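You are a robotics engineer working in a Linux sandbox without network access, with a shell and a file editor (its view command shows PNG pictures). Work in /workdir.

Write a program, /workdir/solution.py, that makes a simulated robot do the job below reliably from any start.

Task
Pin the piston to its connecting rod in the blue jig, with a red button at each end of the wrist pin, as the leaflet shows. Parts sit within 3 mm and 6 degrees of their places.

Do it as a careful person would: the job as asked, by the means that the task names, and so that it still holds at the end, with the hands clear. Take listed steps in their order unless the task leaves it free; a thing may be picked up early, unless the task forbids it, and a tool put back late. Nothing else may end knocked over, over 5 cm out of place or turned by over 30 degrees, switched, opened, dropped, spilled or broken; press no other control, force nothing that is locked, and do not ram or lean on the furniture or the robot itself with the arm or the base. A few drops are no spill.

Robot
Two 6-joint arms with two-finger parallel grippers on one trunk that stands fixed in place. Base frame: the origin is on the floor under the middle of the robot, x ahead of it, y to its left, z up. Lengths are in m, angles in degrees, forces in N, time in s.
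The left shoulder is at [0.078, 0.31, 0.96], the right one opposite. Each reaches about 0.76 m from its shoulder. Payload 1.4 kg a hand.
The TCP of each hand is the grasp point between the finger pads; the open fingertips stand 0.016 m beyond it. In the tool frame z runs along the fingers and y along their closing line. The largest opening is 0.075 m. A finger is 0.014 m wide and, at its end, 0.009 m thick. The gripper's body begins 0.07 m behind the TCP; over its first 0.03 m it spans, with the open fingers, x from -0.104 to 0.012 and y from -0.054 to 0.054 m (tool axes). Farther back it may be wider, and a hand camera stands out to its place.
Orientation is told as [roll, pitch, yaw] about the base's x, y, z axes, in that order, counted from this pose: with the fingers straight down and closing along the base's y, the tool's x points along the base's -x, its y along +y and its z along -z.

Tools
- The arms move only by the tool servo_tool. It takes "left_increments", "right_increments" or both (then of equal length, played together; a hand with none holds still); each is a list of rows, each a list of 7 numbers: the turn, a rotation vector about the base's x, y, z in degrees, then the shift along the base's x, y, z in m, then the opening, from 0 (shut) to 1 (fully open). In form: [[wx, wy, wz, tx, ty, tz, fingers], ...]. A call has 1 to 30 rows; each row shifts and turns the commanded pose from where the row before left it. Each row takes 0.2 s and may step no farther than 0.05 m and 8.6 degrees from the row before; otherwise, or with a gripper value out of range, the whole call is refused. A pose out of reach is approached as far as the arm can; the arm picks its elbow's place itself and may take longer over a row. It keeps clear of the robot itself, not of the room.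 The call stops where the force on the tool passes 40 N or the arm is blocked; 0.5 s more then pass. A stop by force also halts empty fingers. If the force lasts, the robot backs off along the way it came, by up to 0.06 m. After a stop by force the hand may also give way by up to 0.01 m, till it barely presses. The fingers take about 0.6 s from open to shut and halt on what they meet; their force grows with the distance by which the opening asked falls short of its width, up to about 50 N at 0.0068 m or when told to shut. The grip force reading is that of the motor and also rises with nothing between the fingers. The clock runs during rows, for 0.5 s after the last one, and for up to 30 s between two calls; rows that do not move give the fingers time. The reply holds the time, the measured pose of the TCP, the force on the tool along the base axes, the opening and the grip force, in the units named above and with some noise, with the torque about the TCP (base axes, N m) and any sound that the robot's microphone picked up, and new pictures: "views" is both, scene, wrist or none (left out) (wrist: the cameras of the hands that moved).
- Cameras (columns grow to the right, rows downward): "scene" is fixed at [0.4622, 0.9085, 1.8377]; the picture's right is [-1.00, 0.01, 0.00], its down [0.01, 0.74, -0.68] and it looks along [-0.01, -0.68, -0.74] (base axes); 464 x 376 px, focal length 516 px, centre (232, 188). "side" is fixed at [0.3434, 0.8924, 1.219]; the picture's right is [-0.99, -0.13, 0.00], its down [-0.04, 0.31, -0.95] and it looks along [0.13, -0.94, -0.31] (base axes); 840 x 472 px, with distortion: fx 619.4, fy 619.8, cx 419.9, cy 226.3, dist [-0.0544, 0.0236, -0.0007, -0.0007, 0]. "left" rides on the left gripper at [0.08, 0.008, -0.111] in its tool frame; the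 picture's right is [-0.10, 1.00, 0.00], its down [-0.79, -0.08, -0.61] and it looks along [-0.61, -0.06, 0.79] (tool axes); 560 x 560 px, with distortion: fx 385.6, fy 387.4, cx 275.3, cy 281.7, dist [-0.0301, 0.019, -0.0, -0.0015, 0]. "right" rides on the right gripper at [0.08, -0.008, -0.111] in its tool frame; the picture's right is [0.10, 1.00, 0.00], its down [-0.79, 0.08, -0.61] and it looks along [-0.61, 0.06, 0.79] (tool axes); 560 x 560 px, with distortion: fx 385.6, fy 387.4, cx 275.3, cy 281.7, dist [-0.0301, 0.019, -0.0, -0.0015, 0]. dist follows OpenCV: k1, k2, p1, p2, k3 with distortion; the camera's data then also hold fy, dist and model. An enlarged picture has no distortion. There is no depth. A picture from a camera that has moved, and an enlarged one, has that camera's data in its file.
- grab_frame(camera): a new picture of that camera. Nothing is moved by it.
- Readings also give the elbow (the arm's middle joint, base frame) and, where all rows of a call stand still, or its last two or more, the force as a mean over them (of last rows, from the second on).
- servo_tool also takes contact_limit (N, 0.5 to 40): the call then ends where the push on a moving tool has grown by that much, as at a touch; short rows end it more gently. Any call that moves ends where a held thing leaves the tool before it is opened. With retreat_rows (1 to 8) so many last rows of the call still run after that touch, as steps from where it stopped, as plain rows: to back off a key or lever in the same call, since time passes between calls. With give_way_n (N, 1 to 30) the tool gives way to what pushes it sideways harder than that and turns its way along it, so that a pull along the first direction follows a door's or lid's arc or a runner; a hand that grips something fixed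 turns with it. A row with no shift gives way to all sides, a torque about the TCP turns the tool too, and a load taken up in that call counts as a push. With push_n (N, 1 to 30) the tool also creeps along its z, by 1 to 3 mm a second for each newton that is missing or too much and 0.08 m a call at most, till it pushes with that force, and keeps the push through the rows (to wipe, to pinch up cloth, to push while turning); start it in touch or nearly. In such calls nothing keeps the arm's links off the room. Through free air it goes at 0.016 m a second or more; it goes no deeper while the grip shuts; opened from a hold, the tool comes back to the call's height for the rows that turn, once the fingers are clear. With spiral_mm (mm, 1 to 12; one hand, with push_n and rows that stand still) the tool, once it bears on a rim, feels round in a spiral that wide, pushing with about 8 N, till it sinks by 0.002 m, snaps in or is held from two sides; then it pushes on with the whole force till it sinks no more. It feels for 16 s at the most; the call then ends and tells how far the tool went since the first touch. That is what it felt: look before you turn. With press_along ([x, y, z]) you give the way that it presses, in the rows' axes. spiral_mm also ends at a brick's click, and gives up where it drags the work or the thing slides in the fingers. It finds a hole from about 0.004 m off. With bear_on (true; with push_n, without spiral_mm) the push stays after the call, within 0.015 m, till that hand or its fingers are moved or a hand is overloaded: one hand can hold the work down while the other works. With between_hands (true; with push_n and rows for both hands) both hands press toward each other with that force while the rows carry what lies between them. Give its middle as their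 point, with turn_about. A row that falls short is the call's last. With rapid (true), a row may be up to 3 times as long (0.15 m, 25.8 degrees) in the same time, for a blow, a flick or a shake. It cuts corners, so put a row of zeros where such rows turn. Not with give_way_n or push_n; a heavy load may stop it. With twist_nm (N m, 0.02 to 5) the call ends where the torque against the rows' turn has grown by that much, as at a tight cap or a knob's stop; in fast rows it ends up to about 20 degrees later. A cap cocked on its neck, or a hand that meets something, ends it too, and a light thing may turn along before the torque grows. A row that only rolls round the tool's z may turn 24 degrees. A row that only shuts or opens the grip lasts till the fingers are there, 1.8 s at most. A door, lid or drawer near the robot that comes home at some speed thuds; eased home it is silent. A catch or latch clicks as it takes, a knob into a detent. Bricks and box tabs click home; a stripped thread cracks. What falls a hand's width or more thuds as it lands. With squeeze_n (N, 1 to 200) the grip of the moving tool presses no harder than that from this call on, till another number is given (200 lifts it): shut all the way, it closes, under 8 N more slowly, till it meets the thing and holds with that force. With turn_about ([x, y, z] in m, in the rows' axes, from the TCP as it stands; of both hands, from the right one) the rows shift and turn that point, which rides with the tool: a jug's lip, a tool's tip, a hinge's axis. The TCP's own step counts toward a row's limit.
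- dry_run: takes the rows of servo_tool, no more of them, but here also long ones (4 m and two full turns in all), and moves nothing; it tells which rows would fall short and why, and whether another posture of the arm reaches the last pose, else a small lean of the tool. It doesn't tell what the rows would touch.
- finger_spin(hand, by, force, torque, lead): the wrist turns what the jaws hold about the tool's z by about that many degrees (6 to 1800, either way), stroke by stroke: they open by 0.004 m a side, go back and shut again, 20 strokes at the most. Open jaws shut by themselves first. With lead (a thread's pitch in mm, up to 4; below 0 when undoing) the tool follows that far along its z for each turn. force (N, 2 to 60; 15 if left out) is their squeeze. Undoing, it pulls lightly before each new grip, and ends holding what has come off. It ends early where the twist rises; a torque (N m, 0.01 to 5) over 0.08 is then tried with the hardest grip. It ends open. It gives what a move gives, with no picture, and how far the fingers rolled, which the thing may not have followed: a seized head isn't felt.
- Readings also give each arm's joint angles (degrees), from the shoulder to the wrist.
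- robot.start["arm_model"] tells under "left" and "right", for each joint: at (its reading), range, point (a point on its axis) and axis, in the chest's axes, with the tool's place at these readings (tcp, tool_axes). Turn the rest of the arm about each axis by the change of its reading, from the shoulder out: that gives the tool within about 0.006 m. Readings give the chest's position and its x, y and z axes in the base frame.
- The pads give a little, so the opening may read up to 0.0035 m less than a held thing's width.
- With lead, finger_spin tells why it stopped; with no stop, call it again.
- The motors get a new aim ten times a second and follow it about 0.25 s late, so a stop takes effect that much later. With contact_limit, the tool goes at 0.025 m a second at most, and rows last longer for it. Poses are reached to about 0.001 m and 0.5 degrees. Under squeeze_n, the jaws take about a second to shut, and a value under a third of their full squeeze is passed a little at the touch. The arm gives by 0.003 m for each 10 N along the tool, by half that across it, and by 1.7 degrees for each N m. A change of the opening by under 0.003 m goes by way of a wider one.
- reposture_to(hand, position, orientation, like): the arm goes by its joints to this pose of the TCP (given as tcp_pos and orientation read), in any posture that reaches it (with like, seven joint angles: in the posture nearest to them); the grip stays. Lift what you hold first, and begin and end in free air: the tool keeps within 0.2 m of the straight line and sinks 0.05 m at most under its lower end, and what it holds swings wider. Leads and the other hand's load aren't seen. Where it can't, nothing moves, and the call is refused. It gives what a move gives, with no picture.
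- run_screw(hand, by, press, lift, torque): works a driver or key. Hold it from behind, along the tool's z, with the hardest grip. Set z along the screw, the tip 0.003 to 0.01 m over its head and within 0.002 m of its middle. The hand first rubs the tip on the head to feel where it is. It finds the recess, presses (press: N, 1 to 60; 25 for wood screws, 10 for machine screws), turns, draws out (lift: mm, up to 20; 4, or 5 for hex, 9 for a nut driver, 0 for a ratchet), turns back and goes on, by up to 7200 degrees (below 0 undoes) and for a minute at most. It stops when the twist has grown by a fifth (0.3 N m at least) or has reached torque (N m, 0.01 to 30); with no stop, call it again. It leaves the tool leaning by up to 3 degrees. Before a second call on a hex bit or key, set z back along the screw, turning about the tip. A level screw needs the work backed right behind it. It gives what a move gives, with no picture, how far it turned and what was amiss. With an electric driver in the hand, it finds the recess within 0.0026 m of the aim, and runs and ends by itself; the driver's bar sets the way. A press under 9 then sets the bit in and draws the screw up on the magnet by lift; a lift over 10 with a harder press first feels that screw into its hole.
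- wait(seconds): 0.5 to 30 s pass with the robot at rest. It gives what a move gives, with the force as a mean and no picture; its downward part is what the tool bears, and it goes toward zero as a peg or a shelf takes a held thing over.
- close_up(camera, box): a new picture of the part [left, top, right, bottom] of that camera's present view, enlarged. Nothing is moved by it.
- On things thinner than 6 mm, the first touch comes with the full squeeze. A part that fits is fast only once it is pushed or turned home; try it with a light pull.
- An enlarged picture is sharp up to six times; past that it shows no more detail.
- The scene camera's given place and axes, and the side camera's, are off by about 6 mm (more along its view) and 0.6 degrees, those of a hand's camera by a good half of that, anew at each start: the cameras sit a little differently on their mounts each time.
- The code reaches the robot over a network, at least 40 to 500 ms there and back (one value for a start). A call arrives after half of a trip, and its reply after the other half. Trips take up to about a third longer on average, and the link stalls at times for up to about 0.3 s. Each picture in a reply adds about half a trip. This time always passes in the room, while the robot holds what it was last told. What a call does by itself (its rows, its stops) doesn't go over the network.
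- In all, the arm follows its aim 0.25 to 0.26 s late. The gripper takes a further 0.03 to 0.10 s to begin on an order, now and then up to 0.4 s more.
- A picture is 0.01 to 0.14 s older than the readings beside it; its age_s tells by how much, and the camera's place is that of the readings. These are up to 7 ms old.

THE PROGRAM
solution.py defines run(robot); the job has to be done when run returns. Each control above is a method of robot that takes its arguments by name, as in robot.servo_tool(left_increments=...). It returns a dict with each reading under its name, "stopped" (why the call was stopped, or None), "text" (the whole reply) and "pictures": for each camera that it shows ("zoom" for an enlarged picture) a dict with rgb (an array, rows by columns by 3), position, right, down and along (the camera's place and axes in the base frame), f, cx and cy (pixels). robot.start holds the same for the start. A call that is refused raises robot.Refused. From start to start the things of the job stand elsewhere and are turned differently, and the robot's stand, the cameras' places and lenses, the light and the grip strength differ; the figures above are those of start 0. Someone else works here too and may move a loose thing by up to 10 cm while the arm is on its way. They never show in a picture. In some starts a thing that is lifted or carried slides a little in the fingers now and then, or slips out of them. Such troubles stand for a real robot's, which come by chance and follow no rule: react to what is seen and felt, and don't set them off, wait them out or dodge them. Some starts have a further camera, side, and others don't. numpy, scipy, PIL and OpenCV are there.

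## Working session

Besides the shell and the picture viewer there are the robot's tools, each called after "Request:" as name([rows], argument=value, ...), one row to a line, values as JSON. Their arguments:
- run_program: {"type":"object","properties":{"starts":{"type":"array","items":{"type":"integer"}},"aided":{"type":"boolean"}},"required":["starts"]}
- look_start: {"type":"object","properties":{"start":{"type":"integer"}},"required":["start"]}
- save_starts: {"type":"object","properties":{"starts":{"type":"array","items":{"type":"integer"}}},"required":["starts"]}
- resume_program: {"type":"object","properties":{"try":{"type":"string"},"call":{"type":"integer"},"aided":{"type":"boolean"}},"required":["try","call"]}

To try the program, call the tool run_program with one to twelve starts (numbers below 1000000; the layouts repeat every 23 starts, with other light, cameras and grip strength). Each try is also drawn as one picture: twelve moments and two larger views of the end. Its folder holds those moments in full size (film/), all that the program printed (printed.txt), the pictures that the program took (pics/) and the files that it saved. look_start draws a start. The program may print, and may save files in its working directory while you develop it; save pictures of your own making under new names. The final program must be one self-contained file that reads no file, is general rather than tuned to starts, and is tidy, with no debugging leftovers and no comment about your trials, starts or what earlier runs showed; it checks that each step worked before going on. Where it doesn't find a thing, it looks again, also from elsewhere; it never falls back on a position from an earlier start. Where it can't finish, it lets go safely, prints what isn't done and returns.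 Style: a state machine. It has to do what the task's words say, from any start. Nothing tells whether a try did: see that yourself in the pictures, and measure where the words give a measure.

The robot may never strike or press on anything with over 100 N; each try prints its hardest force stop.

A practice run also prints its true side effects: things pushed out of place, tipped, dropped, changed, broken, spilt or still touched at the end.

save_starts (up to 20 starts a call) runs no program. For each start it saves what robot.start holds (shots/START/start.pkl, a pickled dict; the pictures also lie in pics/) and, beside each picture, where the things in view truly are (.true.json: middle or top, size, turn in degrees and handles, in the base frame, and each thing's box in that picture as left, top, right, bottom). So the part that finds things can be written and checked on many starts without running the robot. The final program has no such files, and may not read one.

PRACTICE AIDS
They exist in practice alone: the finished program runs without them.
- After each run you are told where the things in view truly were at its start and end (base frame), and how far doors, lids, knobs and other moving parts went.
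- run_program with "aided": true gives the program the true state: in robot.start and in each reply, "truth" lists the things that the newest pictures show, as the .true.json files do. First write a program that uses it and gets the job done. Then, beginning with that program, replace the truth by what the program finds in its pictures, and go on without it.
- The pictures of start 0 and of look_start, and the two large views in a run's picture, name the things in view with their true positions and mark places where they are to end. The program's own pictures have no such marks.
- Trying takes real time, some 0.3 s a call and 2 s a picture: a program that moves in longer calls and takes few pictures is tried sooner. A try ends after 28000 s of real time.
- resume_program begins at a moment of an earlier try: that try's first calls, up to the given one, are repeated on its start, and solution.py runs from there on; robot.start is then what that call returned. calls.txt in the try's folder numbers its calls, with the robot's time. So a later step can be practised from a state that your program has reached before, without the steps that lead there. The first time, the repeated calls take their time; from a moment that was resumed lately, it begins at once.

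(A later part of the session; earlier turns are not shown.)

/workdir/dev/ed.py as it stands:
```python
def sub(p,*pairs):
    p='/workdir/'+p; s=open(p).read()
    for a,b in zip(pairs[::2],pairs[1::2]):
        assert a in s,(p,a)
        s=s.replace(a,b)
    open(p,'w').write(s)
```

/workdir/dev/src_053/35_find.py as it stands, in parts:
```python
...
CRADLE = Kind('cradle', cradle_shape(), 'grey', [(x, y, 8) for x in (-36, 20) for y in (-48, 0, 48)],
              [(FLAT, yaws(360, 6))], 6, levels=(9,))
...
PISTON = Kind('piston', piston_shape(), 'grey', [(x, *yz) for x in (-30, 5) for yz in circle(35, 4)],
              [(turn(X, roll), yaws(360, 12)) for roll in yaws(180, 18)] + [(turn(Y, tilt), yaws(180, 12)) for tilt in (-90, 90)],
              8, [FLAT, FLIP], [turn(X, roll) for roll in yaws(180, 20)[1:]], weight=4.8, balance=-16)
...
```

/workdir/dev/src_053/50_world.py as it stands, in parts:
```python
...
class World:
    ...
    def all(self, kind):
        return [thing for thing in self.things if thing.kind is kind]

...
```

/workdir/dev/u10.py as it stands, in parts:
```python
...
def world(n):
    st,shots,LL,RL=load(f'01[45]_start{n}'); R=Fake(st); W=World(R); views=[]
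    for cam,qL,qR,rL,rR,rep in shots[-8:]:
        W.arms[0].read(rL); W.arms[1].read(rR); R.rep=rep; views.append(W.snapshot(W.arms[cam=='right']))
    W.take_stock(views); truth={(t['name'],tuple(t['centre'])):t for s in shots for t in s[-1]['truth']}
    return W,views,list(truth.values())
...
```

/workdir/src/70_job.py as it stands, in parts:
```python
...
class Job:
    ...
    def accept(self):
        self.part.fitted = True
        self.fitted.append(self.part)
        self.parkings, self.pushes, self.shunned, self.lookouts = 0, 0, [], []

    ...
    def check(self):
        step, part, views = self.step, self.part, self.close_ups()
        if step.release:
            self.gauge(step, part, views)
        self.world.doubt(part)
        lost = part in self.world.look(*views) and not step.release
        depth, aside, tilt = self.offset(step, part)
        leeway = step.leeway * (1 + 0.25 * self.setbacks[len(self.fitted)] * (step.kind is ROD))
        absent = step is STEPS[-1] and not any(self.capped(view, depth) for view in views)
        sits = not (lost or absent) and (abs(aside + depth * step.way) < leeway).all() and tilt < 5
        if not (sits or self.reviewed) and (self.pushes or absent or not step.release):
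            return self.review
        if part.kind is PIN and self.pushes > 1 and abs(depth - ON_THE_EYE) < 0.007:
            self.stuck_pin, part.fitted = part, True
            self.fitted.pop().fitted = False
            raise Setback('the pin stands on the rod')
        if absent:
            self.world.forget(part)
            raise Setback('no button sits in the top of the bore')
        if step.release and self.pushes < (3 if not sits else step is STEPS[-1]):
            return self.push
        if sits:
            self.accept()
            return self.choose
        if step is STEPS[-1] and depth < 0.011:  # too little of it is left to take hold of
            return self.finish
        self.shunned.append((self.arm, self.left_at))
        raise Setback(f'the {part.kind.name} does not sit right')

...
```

```bash
cd /workdir && cat src/50_world.py; cat dev/mk.sh; diff -r src dev/src_053
```

```text
# ---------------------------------------------------------------- the workplace

TABLE = 0.73
REGION = np.array([(0.2, -0.55), (0.8, 0.6)])  # the part of the table that the arms can touch
REACH = 0.69
PLINTH = (0.16, 0.93)  # front and top of the plate on which the arms stand
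CELL = 0.01
SURVEYS = [[(0.36, 0.18, 1.02, -25, -28), (0.47, 0.28, 0.975, -80, -21), (0.34, 0.07, 0.99, 35, -22), (0.26, 0.11, 1.0, -20, 0),
            (0.28, 0.26, 1.02, 0, -12)],
           [(0.40, 0.10, 1.00, -15, -20), (0.42, 0.33, 1.00, -60, -15), (0.38, 0.14, 0.99, 55, -15), (0.27, 0.08, 0.98, -10, -5),
            (0.27, 0.36, 1.0, -10, 0)]]
REST = (0.24, 0.33, 1.01, 0, -12)  # these are the left hand's; the right hand's are their mirror images


def stance(arm, x, y, z, course, lean):
    g = 1 if arm.side == 'left' else -1
    return tool((x, g * y, z), g * course, lean)


def level(T, z=TABLE):
    return pose([*T[:2, 3], z], turn(Z, heading(T[:3, 0])))


class Thing(Node):
    def __init__(self, kind, T):
        super().__init__(T, kind.shape)
        self.kind, self.fitted, self.missing, self.grip = kind, False, False, None
        self.shown = self.quality = 0.0

    @property
    def doubtful(self):
        """Whether the last views show enough of its place, and too little of it there."""
        return self.shown > 0.25 and self.quality < (0.66 if self.kind.lookalikes and not self.fitted else 0.6 if self.parent else 0.42)


class Ground:
    """Where the table is bare, and how far each place is from things that are not known by name."""

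    def __init__(self, views, things):
        self.size = np.rint((REGION[1] - REGION[0]) / CELL).astype(int) + 1
        cells = lattice(*REGION, CELL, TABLE)
        seen = np.array([view.sees(cells, things) for view in views])
        self.bare = (seen & self.wood(views, cells)).any(0).reshape(self.size)
        self.bare = ndimage.binary_opening(self.bare, np.ones((2, 2)))
        covered = self.footprints(things)
        self.bare |= covered
        on_table = self.footprint(cells[ndimage.binary_opening(self.bare, iterations=2).ravel()])
        unknown = ~self.bare & ~ndimage.binary_dilation(covered)
        solid = ndimage.binary_opening(seen.any(0).reshape(self.size) & unknown & np.maximum.accumulate(on_table, 0), np.ones((2, 2)))
        self.open = on_table.any(1, keepdims=True) & np.maximum.accumulate(self.bare[::-1], 0)[::-1]
        self.clutter = ndimage.binary_dilation(ndimage.binary_opening(solid, np.ones((3, 3))))
        self.covered = seen.any(0).reshape(self.size) & ~self.bare
        depth, layers = ndimage.distance_transform_edt(solid), []
        fringe = ndimage.binary_dilation(self.clutter & solid, np.ones((3, 3)), 9, unknown)  # low clutter may go on where it is hidden
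        for k in range(32):
            points = cells[solid.ravel()] + k * CELL * Z
            solid[solid] = ~(np.array([view.sees(points) for view in views]) & self.wood(views, points)).any(0)
            layers.append(solid & (k < 10 + 1.5 * depth) | fringe & (k < 4))
        self.wall = REGION[0, 1] + CELL * ((self.bare.sum(0) > 5).argmax() - 0.5)
        self.room = (ndimage.distance_transform_edt(~np.stack(layers, 2)) - 0.5) * CELL

    @staticmethod
    def wood(views, points):
        return np.array([view.sample(view.colour('wood'), view.project(points)) > 0.5 for view in views])

    def index(self, points):
        return np.moveaxis((points - [*REGION[0], TABLE]) / CELL, -1, 0)

    def footprint(self, points):
        mask = np.zeros(self.size, np.uint8)
        return cv2.fillConvexPoly(mask, cv2.convexHull(np.rint(self.index(points)[1::-1].T).astype(np.int32)), 1) > 0

    def footprints(self, things):
        return np.any([self.footprint(apply(t.T, t.shape.corners)) for t in things], 0)

    def read(self, grid, points):
        return ndimage.map_coordinates(grid.astype(float), self.index(points)[:grid.ndim], order=1, mode='nearest')

    def distance(self, points):
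        """How far the points are from clutter, from the wall at the table's right end and from the plinth."""
        return np.min([self.read(self.room, points), points[:, 1] - self.wall, (points[:, ::2] - PLINTH).max(1)], 0)


class World:
    """The arms and the things on the table, kept up to date with the hands' cameras."""

    def __init__(self, robot):
        self.robot, self.belief = robot, Belief()
        self.arms = [Arm(robot, self.belief, side) for side in ('left', 'right')]
        self.things, self.ground, self.last_seen = [], None, {}

    def other(self, arm):
        return self.arms[arm is self.arms[0]]

    def all(self, kind):
        return [thing for thing in self.things if thing.kind is kind]

    @property
    def jig(self):
        return self.all(JIG)[0]

    def add(self, kind, T):
        thing = Thing(kind, T)
        self.things.append(thing)
        self.set_down(thing, T)
        return thing

    def set_down(self, thing, T, doubt=spread([8, 8, 3], 5)):
        thing.parent, thing.value = None, level(T) if thing.kind.levels else T
        self.belief.reset(thing, spread([30, 30, 0.2], [0.05, 0.05, 10]) if thing.kind.levels else doubt)

    def take(self, arm, thing, seen, grip):
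        """The fingers have shut on a thing that was seen at a pose, and have drawn it straight between them."""
        T, closing, middle = inv(arm.hand.T) @ seen, grip.T[:3, 1], grip.T[:3, 3]
        R = swing(T[:3, :3] @ closing, Y) @ T[:3, :3]
        thing.parent, thing.grip, thing.value = arm.hand, grip, pose(apply(T, middle) * [1, 0, 1] - R @ middle, R)
        self.belief.reset(thing, hinged(spread([2, 0.6, 2], [1.5, 4, 1.5]), thing.value[:3, 3]))
        arm.held, arm.bearing = thing, True

    def doubt(self, part):
        """Allow for a part having slid in the fingers or been nudged."""
        for thing in self.things:
            if thing.parent is not None:
                self.belief.loosen(thing, hinged(spread([1, 0.15, 1], [0.4, 2, 0.4]), thing.value[:3, 3]))
            elif thing is part:
                self.belief.loosen(thing, spread([1.5, 1.5, 0.3], 1.5))
                if thing.kind is PIN:
                    self.settle(thing)
            elif thing.fitted:
                self.belief.loosen(thing, spread([0.3, 0.3, 0.1], 0.3))

    def settle(self, pin):
        """A pin stands upright, or lies on the table, more surely than its mirroring sides can show."""
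        axis, R = pin.T[:3, 2], pin.T[:3, :3]
        if abs(axis[2]) > 0.98:
            pin.value = pose(pin.p, swing(axis, np.sign(axis[2]) * Z) @ R)
            self.belief.loosen(pin, spread(0.01, 0.3), keep=(1, 1, 1, 0, 0, 0))
        elif abs(axis[2]) < 0.15 and pin.p[2] < TABLE + 0.012:
            pin.value = pose([*pin.p[:2], TABLE + 0.0105], swing(axis, unit(axis * [1, 1, 0])) @ R)
            self.belief.loosen(pin, spread(0.3, 0.3), keep=(1, 1, 0, 0, 0, 1))

    def forget(self, thing):
        self.last_seen[thing.kind] = apply(thing.T, thing.shape.middle)
        self.things.remove(thing)
        self.belief.drop(thing)

    def picture(self, arm, focus=None, radius=0.085):
        """A view from the arm's camera, enlarged about a point if one is given."""
        other = self.other(arm)
        screens = [arm.hand, other.hand, Node(pose(), Balls(other.balls(other.q)[-23:] + [0, 0, 0, 0.004]))]
        if focus is None:
            picture = self.robot.grab_frame(camera=arm.side)['pictures'][arm.side]
            arm.read_picture(picture)
            return View(picture, arm.camera, screens, arm.tint)
        lens = self.robot.start['pictures'][arm.side]
        q, size = apply(inv(arm.camera.T), focus), np.array(lens['rgb'].shape[1::-1])
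        half = np.clip(lens['f'] * radius / q[2], size.min() / 10, size.min() / 2)
        centre = np.clip([lens['cx'], lens['cy']] + lens['f'] * q[:2] / q[2], half, size - half)
        box = np.rint([*(centre - half), *(centre + half)]).astype(int).tolist()
        picture = self.robot.close_up(camera=arm.side, box=box)['pictures']['zoom']
        arm.read_picture(picture)
        return View(picture, arm.camera, screens, arm.tint, (focus, 1.25 * radius))

    def cells(self, kind, others, low=REGION[0], high=REGION[1]):
        """The places between low and high where a thing of this kind could lie."""
        table = lattice(np.maximum(low, REGION[0]), np.minimum(high, REGION[1]), kind.pitch, TABLE)
        cells = [table]
        for stand in others if not kind.levels else ():
            near = table[np.linalg.norm(table - apply(stand.T, stand.shape.middle), axis=1) < stand.shape.radius]
            cells += [near[stand.distance(near + (z - 1) * MM * Z) < 0] + z * MM * Z for z in stand.kind.levels]
        cells = np.vstack(cells)
        for thing in others:
            core = cells + kind.heights.mean() * Z
            near = np.flatnonzero(np.linalg.norm(core - apply(thing.T, thing.shape.middle), axis=1) < thing.shape.radius)
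            cells = np.delete(cells, near[thing.distance(core[near]) < (-0.007 if thing.kind.levels else 0.004)], 0)
        around = cells[:, None] + ring(circle(min(kind.shape.radius, 0.06) + 0.012, 10), 0)
        ground = self.ground
        allowed = ground.open & ~ground.clutter if kind in (PIN, BUTTON) else ndimage.binary_dilation(ground.open, np.ones((1, 11)))
        within_reach = cdist(cells[:, :2], [arm.chain.points[0, :2] for arm in self.arms]).min(1) < REACH
        return cells[within_reach & (ground.read(ground.covered, around).mean(1) < 0.6) & (ground.read(allowed, cells) > 0.5)]

    def search(self, views, kind):
        """The best match for a thing that lies anywhere, or leans on something near where it was last seen."""
        matches = [find(views, kind, self.cells(kind, self.things), self.things)]
        if matches[0][0] < 0.66 and kind in self.last_seen:
            centre, pitch, top = self.last_seen[kind][:2], max(kind.pitch, 0.005), 0.13 if kind is BUTTON else 0.11
            spots = np.vstack([lattice(centre - 0.16, centre + 0.16, pitch, TABLE + z) for z in np.arange(0.009, top, pitch)])
            apart = np.min([thing.distance(spots) for thing in self.things], 0)
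            spots = spots[(apart > 0.004) & (apart < kind.shape.radius) & (self.ground.distance(spots) > 0)]
            matches.append(find(views, kind, spots, self.things, search=tumbled))
        return max(matches, key=lambda found: found[0])

    # ------------------------------------------------------------ the survey

    def snapshot(self, arm):
        """A view that stays valid when the arm has moved on."""
        view = self.picture(arm)
        hand = Node(arm.hand.value, arm.hand.shape, arm.joints.under(arm.base))
        self.belief.reset(hand, SLACK)
        view.camera, view.screens = arm.camera.under(hand), [hand] + [screen.frozen() for screen in view.screens[1:]]
        if arm.tint is None:
            arm.tint = view.tint
            self.belief.fit([view], [hand])
        return view

    def sight_jig(self, views):
        """Find the jig in single views, as the cameras' places are only roughly known at first."""
        belief, cells = self.belief, lattice(*REGION, JIG.pitch, TABLE)
        sights = [(quality, inv(view.camera.T) @ T, view) for view in views
                  for quality, T in [find([view], JIG, cells, doubt=spread([10, 10, 15], 3), count=2)] if quality]
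        sights.sort(key=lambda sight: -sight[0])
        if not sights or sights[0][0] < 0.45:
            raise Setback('the jig was not seen')
        jig = self.add(JIG, sights[0][2].camera.T @ sights[0][1])
        prior = belief.save()
        for quality, T, view in sights:
            before, tries = belief.save(), []
            for aligned in (False, True):
                if aligned:
                    belief.align(jig, view.camera, T)
                tries.append((agreement(belief.fit([view], [jig], prior=before if aligned else None), 0.05), belief.save()))
                belief.restore(before)
                if tries[0][0] > max(quality, 0.6):
                    break
            belief.restore(max(tries + [(0.6, before)], key=lambda t: t[0])[1])
        belief.fit(views, [jig], prior=prior)
        return prior

    def take_stock(self, views):
        """Find the things that are missing from the list in the views of a survey."""
        belief = self.belief
        if self.things:
            prior = belief.save()
            for view in views:
                self.correct([view])
            belief.P = prior[1]
            for thing in self.correct(views, prior):
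                if not thing.fitted and thing.kind is not JIG:
                    self.forget(thing)
            prior = None
        else:
            prior = self.sight_jig(views)
        for kinds in ((STRIP, ROD, PISTON, CRADLE), (BUTTON, BUTTON, PIN)):
            self.ground = Ground(views, self.things)
            for kind in kinds:
                if len(self.all(kind)) < kinds.count(kind):
                    quality, T = self.search(views, kind)
                    if quality > 0.54:
                        self.add(kind, T)
            belief.fit(views, self.things, self.things, prior=prior and belief.extended(prior))
            prior = None
        self.ground = Ground(views, self.things)
        for view in views:
            belief.drop(view.screens[0])

    # ------------------------------------------------------------ keeping track

    def correct(self, views, prior=None):
        """Fit all things to the views; returns those that are plainly not where they were thought to be."""
        belief, bodies, astray = self.belief, list(self.things), []
        before, hands = belief.save(), [arm.hand for arm in self.arms if arm.held]
        while True:
            if prior or len(views) == 1:
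                outlines = belief.fit(views, bodies, self.things, prior=prior)
            else:
                for view in sorted(views, key=lambda view: any(view.camera.parent is thing.parent for thing in self.things)):
                    belief.fit([view], bodies + hands, self.things, reaches=(9, 4))
                outlines = belief.fit(views, bodies + hands, self.things, reaches=(5, 3), prior=before)
            for body in bodies:
                own = [o for o in outlines if o.body is body]
                body.shown, body.quality = sum(o.share for o in own), agreement(own)
                if body.parent:
                    body.quality = min([body.quality] + [o.agreement() + 0.05 for o in own if o.share > 0.3])
                body.missing &= body.quality < 0.6
            worst = min((b for b in bodies if b.doubtful), key=lambda b: b.quality - bool(b.parent), default=None)
            if worst is None:
                return astray
            belief.restore(before)
            bodies.remove(worst)
            astray.append(worst)

    def refit(self, thing, views):
        """Try the ways in which a thing may have shifted on the spot or in the fingers; tells whether one fits."""
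        belief, before, T, tries = self.belief, self.belief.save(), thing.value, []
        doubt, slips = spread(4, 7), [pose()]
        if thing.parent:
            down, doubt = -thing.parent.T[2, :3] * [1, 0, 1], hinged(spread([4, 0.5, 4], [2, 7, 2]), T[:3, 3])
            slips = [pose(slide * down, turn(Y, sag)) for sag in (0, 12, -12, 25, -25, 40, -40) for slide in (0, 0.009, 0.018)]
        guesses = [(T, 0 * doubt, 0.07)] + [(slip @ T, doubt, 0) for slip in slips]
        guesses += [(T @ other, doubt, 0) for other in thing.kind.lookalikes if not thing.fitted]
        for thing.value, doubt, head_start in guesses:
            belief.loosen(thing, doubt)
            quality = agreement(belief.fit(views, [thing], self.things), 0.05) + head_start
            tries.append((quality * (thing.kind is PIN or hue(views, thing, thing.kind, ()) > 0.4), belief.save()))
            belief.restore(before)
            if tries[-1][0] > 0.72:
                break
        quality, state = max(tries, key=lambda t: t[0])
        belief.restore(state if quality > 0.53 else before)
        return quality > 0.53

    def retrace(self, thing, views):
        """Look for a thing that has moved, first close by and then farther off."""
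        if self.refit(thing, views):
            return True
        if thing.parent or thing.fitted:
            return False
        others = [t for t in self.things if t is not thing]
        quality, T = find(views, thing.kind, self.cells(thing.kind, others, thing.p[:2] - 0.13, thing.p[:2] + 0.13), others)
        if quality < 0.52:
            return False
        self.set_down(thing, T)
        self.belief.fit(views, [thing], self.things)
        return True

    def likeliest(self, thing, poses, views):
        """Put a thing at that one of some poses which the views bear out best."""
        def support(T):
            thing.value = T
            outlines = [o for o in (Outline(view, thing, self.things) for view in views) if len(o) >= 8]
            for o in outlines:
                o.search(3 * o.grain)
            return sum(o.share * (o.agreement() - 0.5) for o in outlines)

        self.set_down(thing, max(poses, key=support), spread([0.5, 0.5, 1.5], 1))

    def look(self, *views):
        """Bring the state up to date; returns the things that were not found."""
        before, astray = self.belief.save(), self.correct(views)
        if any(thing.parent or thing.kind is JIG for thing in astray):
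            self.belief.restore(before)
            for arm in self.arms:
                self.belief.loosen(arm.hand, 9 * SLACK)
            for thing in self.things:
                self.belief.loosen(thing, spread([1.5, 1.5, 0.3], 0.3))
            astray = self.correct(views)
        for thing in astray:
            thing.missing = thing.kind is not JIG and not self.retrace(thing, views)
        return [thing for thing in astray if thing.missing]
#!/bin/bash
# mk.sh 'json options'  -> dev build;  mk.sh final -> clean build
cd /workdir
if [ "$1" = final ]; then cat src/[0-9]*.py > solution.py; else (cat src/[0-9]*.py; echo; echo "OPTIONS=${1:-{\}}"; cat dev/wrap.py) > solution.py; fi
python3 -m py_compile solution.py && echo built $(wc -l < solution.py) $1
diff -r src/60_plan.py dev/src_053/60_plan.py
152,153d151
<             by_the_shank = np.array([[grip.width < 35] for grip in grips])
<             costs[1] += by_the_shank * np.where(slope[1] < -0.97, 16, 8)  # this is less steady, most of all from straight above
251,252c249
<             likeness = sights @ unit(focus - eye)
<             costs += 2.5 * likeness ** 2 + 1.5 * (likeness > 0.92)
---
>             costs += 2.5 * (sights @ unit(focus - eye)) ** 2
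diff -r src/70_job.py dev/src_053/70_job.py
17c17
<          Step('the piston over that button', PISTON, False, 64.8, Z, 49.8, 18, 0, (5, 5, 3), 1.2),
---
>          Step('the piston over that button', PISTON, False, 64.8, Z, 49.8, 18, 0, (5, 5, 3), 1.6),
307c307
<             for shy in (step.shy, -step.shy):
---
>             for shy in (step.shy, 0):
```

```bash
cd /workdir && python3 - <<'E'
import sys; sys.path.insert(0,'dev')
from ed import sub
sub('src/70_job.py','''        if sits:
            self.accept()
            return self.choose
''','''        if sits:
            self.accept()
            unseen = part.kind is PISTON and not self.world.all(CRADLE)  # the piston may have hidden its cradle
            return self.survey if unseen else self.choose
''')
E
dev/mk.sh '{}'
```

```text
built 2350 {}
```

Request:
run_program(starts=[338,361,341,333,339,348,328,330,335,342,343,345])

```text
start 338: the program ran to its end; ended at 1328 s after 381 calls; force stops 0; side effects: none; picture: runs/055_start338/film.png
truly, at the start (base frame, m): forged piston middle [0.465, 0.209, 0.791], turned -90.0 degrees; bushed connecting rod middle [0.521, -0.314, 0.742], turned -24.0 degrees; steel wrist pin middle [0.483, 0.057, 0.769], turned -37.0 degrees; red pin button middle [0.456, -0.151, 0.739], turned 69.0 degrees; scrap tray middle [0.475, 0.43, 0.744], turned -90.0 degrees; rusty gear middle [0.625, 0.47, 0.764], turned -90.0 degrees; gear carton middle [0.625, 0.47, 0.74], turned -90.0 degrees
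truly, at the end (base frame, m): red pin button middle [0.614, 0.075, 0.835], turned 42.0 degrees; forged piston middle [0.614, 0.084, 0.795], turned -91.0 degrees; bushed connecting rod middle [0.614, -0.006, 0.794], turned -90.0 degrees; steel wrist pin middle [0.614, 0.076, 0.795], turned 90.0 degrees; red pin button middle [0.614, 0.075, 0.754], turned 90.0 degrees; scrap tray middle [0.475, 0.43, 0.744], turned -90.0 degrees
The piston is pinned to its rod, with a button at each end.

start 361: the program ran to its end; ended at 1218 s after 371 calls; force stops 0; side effects: none; picture: runs/055_start361/film.png
truly, at the start (base frame, m): red pin button middle [0.462, 0.146, 0.741], turned -3.0 degrees; forged piston middle [0.465, 0.209, 0.791], turned -90.0 degrees; bushed connecting rod middle [0.521, -0.314, 0.742], turned -24.0 degrees; steel wrist pin middle [0.483, 0.057, 0.769], turned -37.0 degrees; red pin button middle [0.456, -0.151, 0.739], turned 69.0 degrees; scrap tray middle [0.475, 0.43, 0.744], turned -90.0 degrees; rusty gear middle [0.625, 0.47, 0.764], turned -90.0 degrees; gear carton middle [0.625, 0.47, 0.74], turned -90.0 degrees
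truly, at the end (base frame, m): red pin button middle [0.615, 0.074, 0.835], turned 56.0 degrees; forged piston middle [0.615, 0.083, 0.795], turned -90.0 degrees; bushed connecting rod middle [0.614, -0.008, 0.794], turned -91.0 degrees; steel wrist pin middle [0.615, 0.074, 0.795], turned 22.0 degrees; red pin button middle [0.615, 0.074, 0.754], turned 90.0 degrees; scrap tray middle [0.475, 0.43, 0.744], turned -90.0 degrees
The piston is pinned to its rod, with a button at each end.

start 341: the program ran to its end; ended at 1151 s after 334 calls; force stops 0; side effects: none; picture: runs/055_start341/film.png
truly, at the start (base frame, m): red pin button middle [0.302, -0.028, 0.739], turned -106.0 degrees; forged piston middle [0.379, 0.22, 0.759], turned -143.0 degrees; bushed connecting rod middle [0.394, -0.337, 0.742], turned 0.0 degrees; steel wrist pin middle [0.439, 0.028, 0.761], turned -97.0 degrees; red pin button middle [0.383, -0.155, 0.739], turned -80.0 degrees; scrap tray middle [0.375, 0.331, 0.744], turned -90.0 degrees; piston leaflet middle [0.715, -0.001, 0.863], turned -87.0 degrees
truly, at the end (base frame, m): red pin button middle [0.514, -0.025, 0.754], turned 159.0 degrees; forged piston middle [0.514, -0.017, 0.795], turned -91.0 degrees; bushed connecting rod middle [0.514, -0.108, 0.794], turned -90.0 degrees; steel wrist pin middle [0.514, -0.026, 0.795], turned 179.0 degrees; red pin button middle [0.514, -0.025, 0.835], turned 36.0 degrees; scrap tray middle [0.375, 0.331, 0.744], turned -90.0 degrees; black cover nut middle [0.457, 0.477, 0.827], turned -90.0 degrees; black cover nut middle [0.492, 0.477, 0.827], turned -90.0 degrees; gold pump cover middle [0.475, 0.52, 0.814], turned -90.0 degrees; blue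 gear housing middle [0.475, 0.52, 0.792], turned -90.0 degrees; rusty gear middle [0.525, 0.37, 0.764], turned -90.0 degrees; black cover nut middle [0.475, 0.566, 0.827], turned -90.0 degrees; gear carton middle [0.525, 0.37, 0.74], turned -90.0 degrees
Setback: the piston has moved.
Setback: the right arm was stopped: stopped in row 3 (right hand): the arm was blocked; the commanded pose is now the measured one.
The piston is pinned to its rod, with a button at each end.

start 333: the program ran to its end; ended at 1299 s after 387 calls; force stops 0; side effects: none; picture: runs/055_start333/film.png
truly, at the start (base frame, m): red pin button middle [0.325, 0.107, 0.739], turned -152.0 degrees; forged piston middle [0.309, 0.369, 0.781], turned 38.0 degrees; bushed connecting rod middle [0.303, -0.223, 0.742], turned 82.0 degrees; steel wrist pin middle [0.273, 0.071, 0.761], turned 78.0 degrees; red pin button middle [0.395, -0.109, 0.739], turned 170.0 degrees; scrap tray middle [0.377, 0.438, 0.744], turned -92.0 degrees
truly, at the end (base frame, m): red pin button middle [0.514, 0.076, 0.754], turned 179.0 degrees; forged piston middle [0.514, 0.084, 0.795], turned -90.0 degrees; bushed connecting rod middle [0.514, -0.007, 0.794], turned -90.0 degrees; steel wrist pin middle [0.514, 0.076, 0.795], turned 158.0 degrees; red pin button middle [0.514, 0.075, 0.835], turned 95.0 degrees; scrap tray middle [0.377, 0.438, 0.744], turned -92.0 degrees; black cover nut middle [0.457, 0.577, 0.827], turned -90.0 degrees; black cover nut middle [0.492, 0.577, 0.827], turned -90.0 degrees; rusty gear middle [0.525, 0.47, 0.764], turned -90.0 degrees; gear carton middle [0.525, 0.47, 0.74], turned -90.0 degrees; gold pump cover middle [0.475, 0.621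, 0.814], turned -90.0 degrees; blue gear housing middle [0.475, 0.621, 0.792], turned -90.0 degrees; black cover nut middle [0.475, 0.666, 0.827], turned -90.0 degrees
The piston is pinned to its rod, with a button at each end.

start 339: the program ran to its end; ended at 1265 s after 416 calls; force stops 0; side effects: none; picture: runs/055_start339/film.png
truly, at the start (base frame, m): red pin button middle [0.344, 0.153, 0.739], turned -122.0 degrees; forged piston middle [0.39, 0.343, 0.78], turned -18.0 degrees; bushed connecting rod middle [0.371, -0.086, 0.742], turned -76.0 degrees; steel wrist pin middle [0.322, 0.096, 0.761], turned -127.0 degrees; red pin button middle [0.472, 0.046, 0.739], turned -10.0 degrees; scrap tray middle [0.425, 0.48, 0.744], turned -90.0 degrees; rusty gear middle [0.575, 0.52, 0.764], turned -90.0 degrees; gear carton middle [0.575, 0.52, 0.74], turned -90.0 degrees
truly, at the end (base frame, m): red pin button middle [0.565, 0.125, 0.754], turned -115.0 degrees; forged piston middle [0.565, 0.133, 0.795], turned -90.0 degrees; bushed connecting rod middle [0.564, 0.042, 0.794], turned -90.0 degrees; steel wrist pin middle [0.564, 0.124, 0.795], turned 43.0 degrees; red pin button middle [0.564, 0.124, 0.835], turned -72.0 degrees; scrap tray middle [0.425, 0.48, 0.744], turned -90.0 degrees
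Setback: the left arm was stopped: stopped in row 1 (left hand): the held thing left the tool; the commanded pose is now the measured one.
The piston is pinned to its rod, with a button at each end.

start 348: the program ran to its end; ended at 1685 s after 471 calls; force stops 0; side effects: none; picture: runs/055_start348/film.png
truly, at the start (base frame, m): red pin button middle [0.331, 0.162, 0.739], turned 8.0 degrees; forged piston middle [0.58, 0.239, 0.781], turned 114.0 degrees; bushed connecting rod middle [0.368, -0.158, 0.742], turned -80.0 degrees; steel wrist pin middle [0.472, 0.071, 0.761], turned -62.0 degrees; red pin button middle [0.337, -0.001, 0.739], turned -111.0 degrees; scrap tray middle [0.425, 0.43, 0.744], turned -90.0 degrees; rusty gear middle [0.575, 0.47, 0.764], turned -90.0 degrees; gear carton middle [0.575, 0.47, 0.74], turned -90.0 degrees
truly, at the end (base frame, m): red pin button middle [0.564, 0.075, 0.835], turned -65.0 degrees; forged piston middle [0.564, 0.083, 0.795], turned -91.0 degrees; bushed connecting rod middle [0.564, -0.008, 0.794], turned -90.0 degrees; steel wrist pin middle [0.564, 0.074, 0.795], turned 179.0 degrees; red pin button middle [0.564, 0.075, 0.754], turned -92.0 degrees; scrap tray middle [0.425, 0.43, 0.744], turned -90.0 degrees; black cover nut middle [0.507, 0.577, 0.827], turned -90.0 degrees; black cover nut middle [0.542, 0.577, 0.827], turned -90.0 degrees; rusty gear middle [0.575, 0.47, 0.764], turned -90.0 degrees
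Setback: the left arm was stopped: stopped in row 13 (left hand): the held thing left the tool; the commanded pose is now the measured one.
Setback: the left arm was stopped: stopped in row 12 (left hand): the held thing left the tool; the commanded pose is now the measured one.
The piston is pinned to its rod, with a button at each end.

start 328: the program ran to its end; ended at 1364 s after 369 calls; force stops 0; side effects: none; picture: runs/055_start328/film.png
truly, at the start (base frame, m): red pin button middle [0.318, 0.053, 0.739], turned -87.0 degrees; forged piston middle [0.499, 0.211, 0.784], turned 48.0 degrees; bushed connecting rod middle [0.404, -0.197, 0.742], turned -103.0 degrees; steel wrist pin middle [0.475, 0.101, 0.761], turned -19.0 degrees; red pin button middle [0.372, 0.026, 0.741], turned 88.0 degrees; black cover nut middle [0.507, 0.527, 0.827], turned -90.0 degrees; scrap tray middle [0.425, 0.38, 0.744], turned -90.0 degrees; black cover nut middle [0.542, 0.527, 0.827], turned -90.0 degrees; gold pump cover middle [0.525, 0.571, 0.814], turned -90.0 degrees; black cover nut middle [0.525, 0.616, 0.827], turned -90.0 degrees; blue gear housing middle [0.525, 0.571, 0.792], turned -90.0 degrees; rusty gear middle [0.575, 0.42, 0.764], turned -90.0 degrees; gear carton middle [0.575, 0.42, 0.74], turned -90.0 degrees; yellow nut driver middle [0.595, 0.73, 0.804], turned -90.0 degrees
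truly, at the end (base frame, m): red pin button middle [0.565, 0.025, 0.754], turned -46.0 degrees; forged piston middle [0.565, 0.033, 0.795], turned -90.0 degrees; bushed connecting rod middle [0.564, -0.058, 0.794], turned -90.0 degrees; steel wrist pin middle [0.564, 0.024, 0.795], turned 45.0 degrees; red pin button middle [0.564, 0.024, 0.835], turned 0.0 degrees; scrap tray middle [0.425, 0.38, 0.744], turned -90.0 degrees; black cover nut middle [0.507, 0.527, 0.827], turned -90.0 degrees; black cover nut middle [0.542, 0.527, 0.827], turned -90.0 degrees; gold pump cover middle [0.525, 0.571, 0.814], turned -90.0 degrees; rusty gear middle [0.575, 0.42, 0.764], turned -90.0 degrees; blue gear housing middle [0.525, 0.571, 0.792], turned -90.0 degrees; gear carton middle [0.575, 0.42, 0.74], turned -90.0 degrees; black cover nut middle [0.525, 0.616, 0.827], turned -90.0 degrees
Setback: the right arm was stopped: stopped in row 10 (right hand): the held thing left the tool; the commanded pose is now the measured one.
The piston is pinned to its rod, with a button at each end.

start 330: the program ran to its end; ended at 1266 s after 369 calls; force stops 0; side effects: none; picture: runs/055_start330/film.png
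truly, at the start (base frame, m): red pin button middle [0.48, 0.199, 0.739], turned 44.0 degrees; forged piston middle [0.347, 0.348, 0.781], turned 36.0 degrees; bushed connecting rod middle [0.358, -0.119, 0.742], turned -154.0 degrees; steel wrist pin middle [0.421, 0.088, 0.761], turned -10.0 degrees; red pin button middle [0.399, 0.002, 0.742], turned 65.0 degrees; scrap tray middle [0.376, 0.451, 0.744], turned -94.0 degrees; rusty gear middle [0.525, 0.47, 0.764], turned -90.0 degrees; black cover nut middle [0.457, 0.577, 0.827], turned -90.0 degrees; gear carton middle [0.525, 0.47, 0.74], turned -90.0 degrees; black cover nut middle [0.492, 0.577, 0.827], turned -90.0 degrees
truly, at the end (base frame, m): red pin button middle [0.514, 0.075, 0.754], turned 67.0 degrees; forged piston middle [0.514, 0.083, 0.795], turned -90.0 degrees; bushed connecting rod middle [0.514, -0.007, 0.794], turned -90.0 degrees; steel wrist pin middle [0.514, 0.075, 0.795], turned 33.0 degrees; red pin button middle [0.514, 0.075, 0.835], turned 0.0 degrees; scrap tray middle [0.376, 0.451, 0.744], turned -94.0 degrees; black cover nut middle [0.457, 0.577, 0.827], turned -90.0 degrees; black cover nut middle [0.492, 0.577, 0.827], turned -90.0 degrees; rusty gear middle [0.525, 0.47, 0.764], turned -90.0 degrees; gear carton middle [0.525, 0.47, 0.74], turned -90.0 degrees; gold pump cover middle [0.475, 0.621, 0.814], turned -90.0 degrees; blue gear housing middle [0.475, 0.621, 0.792], turned -90.0 degrees
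Setback: the left arm was stopped: stopped in row 13 (left hand): the held thing left the tool; the commanded pose is now the measured one.
The piston is pinned to its rod, with a button at each end.

start 335: the program ran to its end; ended at 1647 s after 461 calls; force stops 0; side effects: none; picture: runs/055_start335/film.png
truly, at the start (base frame, m): red pin button middle [0.291, 0.034, 0.739], turned -58.0 degrees; forged piston middle [0.485, 0.189, 0.759], turned 174.0 degrees; bushed connecting rod middle [0.439, -0.256, 0.742], turned 135.0 degrees; steel wrist pin middle [0.436, 0.004, 0.761], turned -46.0 degrees; red pin button middle [0.435, -0.082, 0.739], turned 154.0 degrees; scrap tray middle [0.375, 0.38, 0.744], turned -90.0 degrees; rusty gear middle [0.525, 0.42, 0.764], turned -90.0 degrees; piston leaflet middle [0.738, -0.124, 0.863], turned -91.0 degrees; gear carton middle [0.525, 0.42, 0.74], turned -90.0 degrees
truly, at the end (base frame, m): red pin button middle [0.514, 0.025, 0.835], turned -23.0 degrees; forged piston middle [0.514, 0.033, 0.795], turned -90.0 degrees; bushed connecting rod middle [0.515, -0.057, 0.794], turned -89.0 degrees; steel wrist pin middle [0.514, 0.025, 0.795], turned -123.0 degrees; red pin button middle [0.514, 0.025, 0.754], turned -158.0 degrees; scrap tray middle [0.375, 0.38, 0.744], turned -90.0 degrees; black cover nut middle [0.492, 0.527, 0.827], turned -90.0 degrees; rusty gear middle [0.525, 0.42, 0.764], turned -90.0 degrees; gold pump cover middle [0.475, 0.57, 0.814], turned -90.0 degrees; blue gear housing middle [0.475, 0.57, 0.792], turned -90.0 degrees; gear carton middle [0.525, 0.42, 0.74], turned -90.0 degrees; black cover nut middle [0.475, 0.616, 0.827], turned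 -90.0 degrees
Setback: the left arm was stopped: stopped in row 29 (left hand): the held thing left the tool; the commanded pose is now the measured one.
Setback: the left arm was stopped: stopped in row 15 (left hand): the held thing left the tool; the commanded pose is now the measured one.
Setback: the right arm was stopped: stopped in row 12 (right hand): the held thing left the tool; the commanded pose is now the measured one.
The piston is pinned to its rod, with a button at each end.

start 342: the program ran to its end; ended at 1637 s after 447 calls; force stops 0; side effects: none; picture: runs/055_start342/film.png
truly, at the start (base frame, m): red pin button middle [0.429, 0.256, 0.743], turned 50.0 degrees; forged piston middle [0.389, 0.387, 0.78], turned -177.0 degrees; bushed connecting rod middle [0.51, -0.183, 0.742], turned 139.0 degrees; steel wrist pin middle [0.393, 0.165, 0.761], turned -64.0 degrees; red pin button middle [0.375, 0.099, 0.739], turned -51.0 degrees; scrap tray middle [0.475, 0.53, 0.744], turned -90.0 degrees
truly, at the end (base frame, m): red pin button middle [0.616, 0.175, 0.835], turned 158.0 degrees; forged piston middle [0.616, 0.183, 0.795], turned -89.0 degrees; bushed connecting rod middle [0.616, 0.092, 0.794], turned -90.0 degrees; steel wrist pin middle [0.616, 0.175, 0.795], turned -19.0 degrees; red pin button middle [0.615, 0.175, 0.754], turned -45.0 degrees; scrap tray middle [0.475, 0.53, 0.744], turned -90.0 degrees
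Setback: the right arm was stopped: stopped in row 27 (right hand): the arm was blocked; the commanded pose is now the measured one.
Setback: no button sits in the top of the bore.
The piston is pinned to its rod, with a button at each end.

start 343: the program ran to its end; ended at 1079 s after 332 calls; force stops 0; side effects: none; picture: runs/055_start343/film.png
truly, at the start (base frame, m): red pin button middle [0.404, 0.185, 0.739], turned -175.0 degrees; forged piston middle [0.4, 0.332, 0.784], turned 128.0 degrees; bushed connecting rod middle [0.606, -0.231, 0.742], turned 141.0 degrees; steel wrist pin middle [0.519, 0.089, 0.761], turned -175.0 degrees; red pin button middle [0.485, -0.084, 0.739], turned -173.0 degrees; scrap tray middle [0.475, 0.48, 0.744], turned -90.0 degrees
truly, at the end (base frame, m): red pin button middle [0.614, 0.125, 0.754], turned 127.0 degrees; forged piston middle [0.614, 0.134, 0.795], turned -89.0 degrees; bushed connecting rod middle [0.614, 0.043, 0.794], turned -90.0 degrees; steel wrist pin middle [0.614, 0.125, 0.795], turned -147.0 degrees; red pin button middle [0.615, 0.125, 0.835], turned 158.0 degrees; scrap tray middle [0.475, 0.48, 0.744], turned -90.0 degrees
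The piston is pinned to its rod, with a button at each end.

start 345: the program ran to its end; ended at 1183 s after 368 calls; force stops 0; side effects: none; picture: runs/055_start345/film.png
truly, at the start (base frame, m): red pin button middle [0.375, 0.039, 0.739], turned 112.0 degrees; forged piston middle [0.497, 0.095, 0.784], turned -2.0 degrees; bushed connecting rod middle [0.496, -0.314, 0.742], turned 162.0 degrees; steel wrist pin middle [0.465, 0.005, 0.769], turned 90.0 degrees; red pin button middle [0.387, -0.009, 0.739], turned -99.0 degrees; scrap tray middle [0.475, 0.38, 0.744], turned -90.0 degrees; black cover nut middle [0.557, 0.527, 0.827], turned -90.0 degrees; black cover nut middle [0.592, 0.527, 0.827], turned -90.0 degrees; gold pump cover middle [0.575, 0.57, 0.814], turned -90.0 degrees; black cover nut middle [0.575, 0.616, 0.827], turned -90.0 degrees; blue gear housing middle [0.575, 0.57, 0.792], turned -90.0 degrees; rusty gear middle [0.625, 0.42, 0.764], turned -90.0 degrees; gear carton middle [0.625, 0.42, 0.74], turned -90.0 degrees
truly, at the end (base frame, m): red pin button middle [0.614, 0.025, 0.754], turned 141.0 degrees; forged piston middle [0.614, 0.033, 0.795], turned -90.0 degrees; bushed connecting rod middle [0.614, -0.058, 0.794], turned -90.0 degrees; steel wrist pin middle [0.614, 0.024, 0.795], turned 153.0 degrees; red pin button middle [0.614, 0.025, 0.835], turned -67.0 degrees; scrap tray middle [0.475, 0.38, 0.744], turned -90.0 degrees; black cover nut middle [0.557, 0.527, 0.827], turned -90.0 degrees; black cover nut middle [0.592, 0.527, 0.827], turned -90.0 degrees
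The piston is pinned to its rod, with a button at each end.
```

```bash
cd /workdir; cp -r src dev/src_055; for s in 338 361; do echo "#### $s"; grep -E "^==|>>|!!|LOST|stock" runs/055_start$s/log.txt | cut -c1-200 | head -40; done
```

```text
#### 338
== survey #0 t=0 cpu=1 step 0
  stock 729s jig [599.8  62.8 729.7] up0; strip [449.7  46.  730.4] up0; rod [ 424.3 -288.4  738.2] up1; piston [452.1 190.7 788.9] up1; button [ 436.8 -160.1  735.9] up4; button [449.2 137.6 738.9] u
== choose #38 t=143 cpu=98 step 0
== fetch #38 t=143 cpu=98 step 0
== carry #54 t=230 cpu=103 step 0
== present #55 t=230 cpu=106 step 0
== enter #63 t=257 cpu=109 step 0
== lower #78 t=292 cpu=115 step 0
== check #84 t=312 cpu=116 step 0
== choose #86 t=312 cpu=117 step 1
== fetch #86 t=312 cpu=117 step 1
== carry #98 t=358 cpu=121 step 1
== present #99 t=358 cpu=124 step 1
== enter #107 t=381 cpu=127 step 1
== lower #122 t=416 cpu=133 step 1
== check #128 t=436 cpu=134 step 1
== survey #130 t=436 cpu=135 step 2
  stock 89s jig [597.8  62.2 729.4] up0; strip [447.5  45.4 730.9] up0; rod [ 422.2 -289.   738.7] up1; piston [596.7  63.1 793.6] up0; button [597.5  62.7 753.8] up0; button [447.  136.8 739.9] up89;
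== choose #169 t=596 cpu=164 step 2
== fetch #169 t=596 cpu=164 step 2
== carry #179 t=661 cpu=166 step 2
== present #180 t=661 cpu=167 step 2
== slide #189 t=696 cpu=172 step 2
== centre #213 t=755 cpu=184 step 2
== check #235 t=810 cpu=194 step 2
== choose #237 t=810 cpu=195 step 3
== fetch #237 t=810 cpu=195 step 3
== carry #252 t=872 cpu=201 step 3
== present #253 t=872 cpu=202 step 3
== enter #263 t=912 cpu=206 step 3
== lower #289 t=980 cpu=218 step 3
== check #298 t=1010 cpu=222 step 3
== choose #300 t=1010 cpu=225 step 4
== fetch #300 t=1010 cpu=225 step 4
== carry #314 t=1084 cpu=238 step 4
== park #315 t=1084 cpu=246 step 4
== fetch #327 t=1139 cpu=248 step 4
== carry #338 t=1186 cpu=251 step 4
== present #339 t=1186 cpu=253 step 4
== enter #348 t=1220 cpu=257 step 4
#### 361
== survey #0 t=0 cpu=1 step 0
  stock 720s jig [600.9  64.1 729.7] up0; strip [450.8  47.4 730.3] up0; rod [ 425.  -287.   738.5] up1; piston [453.1 192.2 788.9] up1; button [ 437.8 -158.7  736. ] up4; button [450.2 139.  738.9] u
== choose #38 t=135 cpu=92 step 0
== fetch #38 t=135 cpu=92 step 0
== carry #50 t=208 cpu=96 step 0
== present #51 t=208 cpu=98 step 0
== enter #59 t=235 cpu=102 step 0
== lower #71 t=261 cpu=107 step 0
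== check #77 t=279 cpu=108 step 0
== choose #79 t=279 cpu=109 step 1
== fetch #79 t=279 cpu=109 step 1
== carry #91 t=322 cpu=114 step 1
== present #92 t=322 cpu=116 step 1
== enter #100 t=345 cpu=119 step 1
== lower #121 t=389 cpu=128 step 1
== check #127 t=407 cpu=129 step 1
== survey #129 t=407 cpu=130 step 2
  stock 87s jig [598.6  64.3 729.6] up0; strip [448.3  47.4 730.8] up0; rod [ 423.3 -287.   739. ] up1; piston [598.8  63.9 794.1] up0; button [597.8  64.6 754. ] up0; button [447.4 138.8 740.1] up89;
== choose #168 t=560 cpu=158 step 2
== fetch #168 t=560 cpu=158 step 2
== carry #178 t=622 cpu=160 step 2
== present #179 t=622 cpu=161 step 2
== slide #188 t=656 cpu=166 step 2
== centre #209 t=718 cpu=190 step 2
== check #233 t=768 cpu=201 step 2
== choose #235 t=768 cpu=203 step 3
== fetch #235 t=768 cpu=203 step 3
== carry #248 t=822 cpu=208 step 3
== present #249 t=822 cpu=209 step 3
== enter #258 t=852 cpu=213 step 3
== lower #268 t=875 cpu=218 step 3
== check #277 t=902 cpu=221 step 3
== choose #279 t=902 cpu=224 step 4
== fetch #279 t=902 cpu=224 step 4
== carry #292 t=968 cpu=238 step 4
== park #293 t=968 cpu=245 step 4
== fetch #305 t=1020 cpu=248 step 4
== carry #316 t=1063 cpu=251 step 4
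== present #317 t=1063 cpu=253 step 4
== enter #326 t=1095 cpu=257 step 4
```

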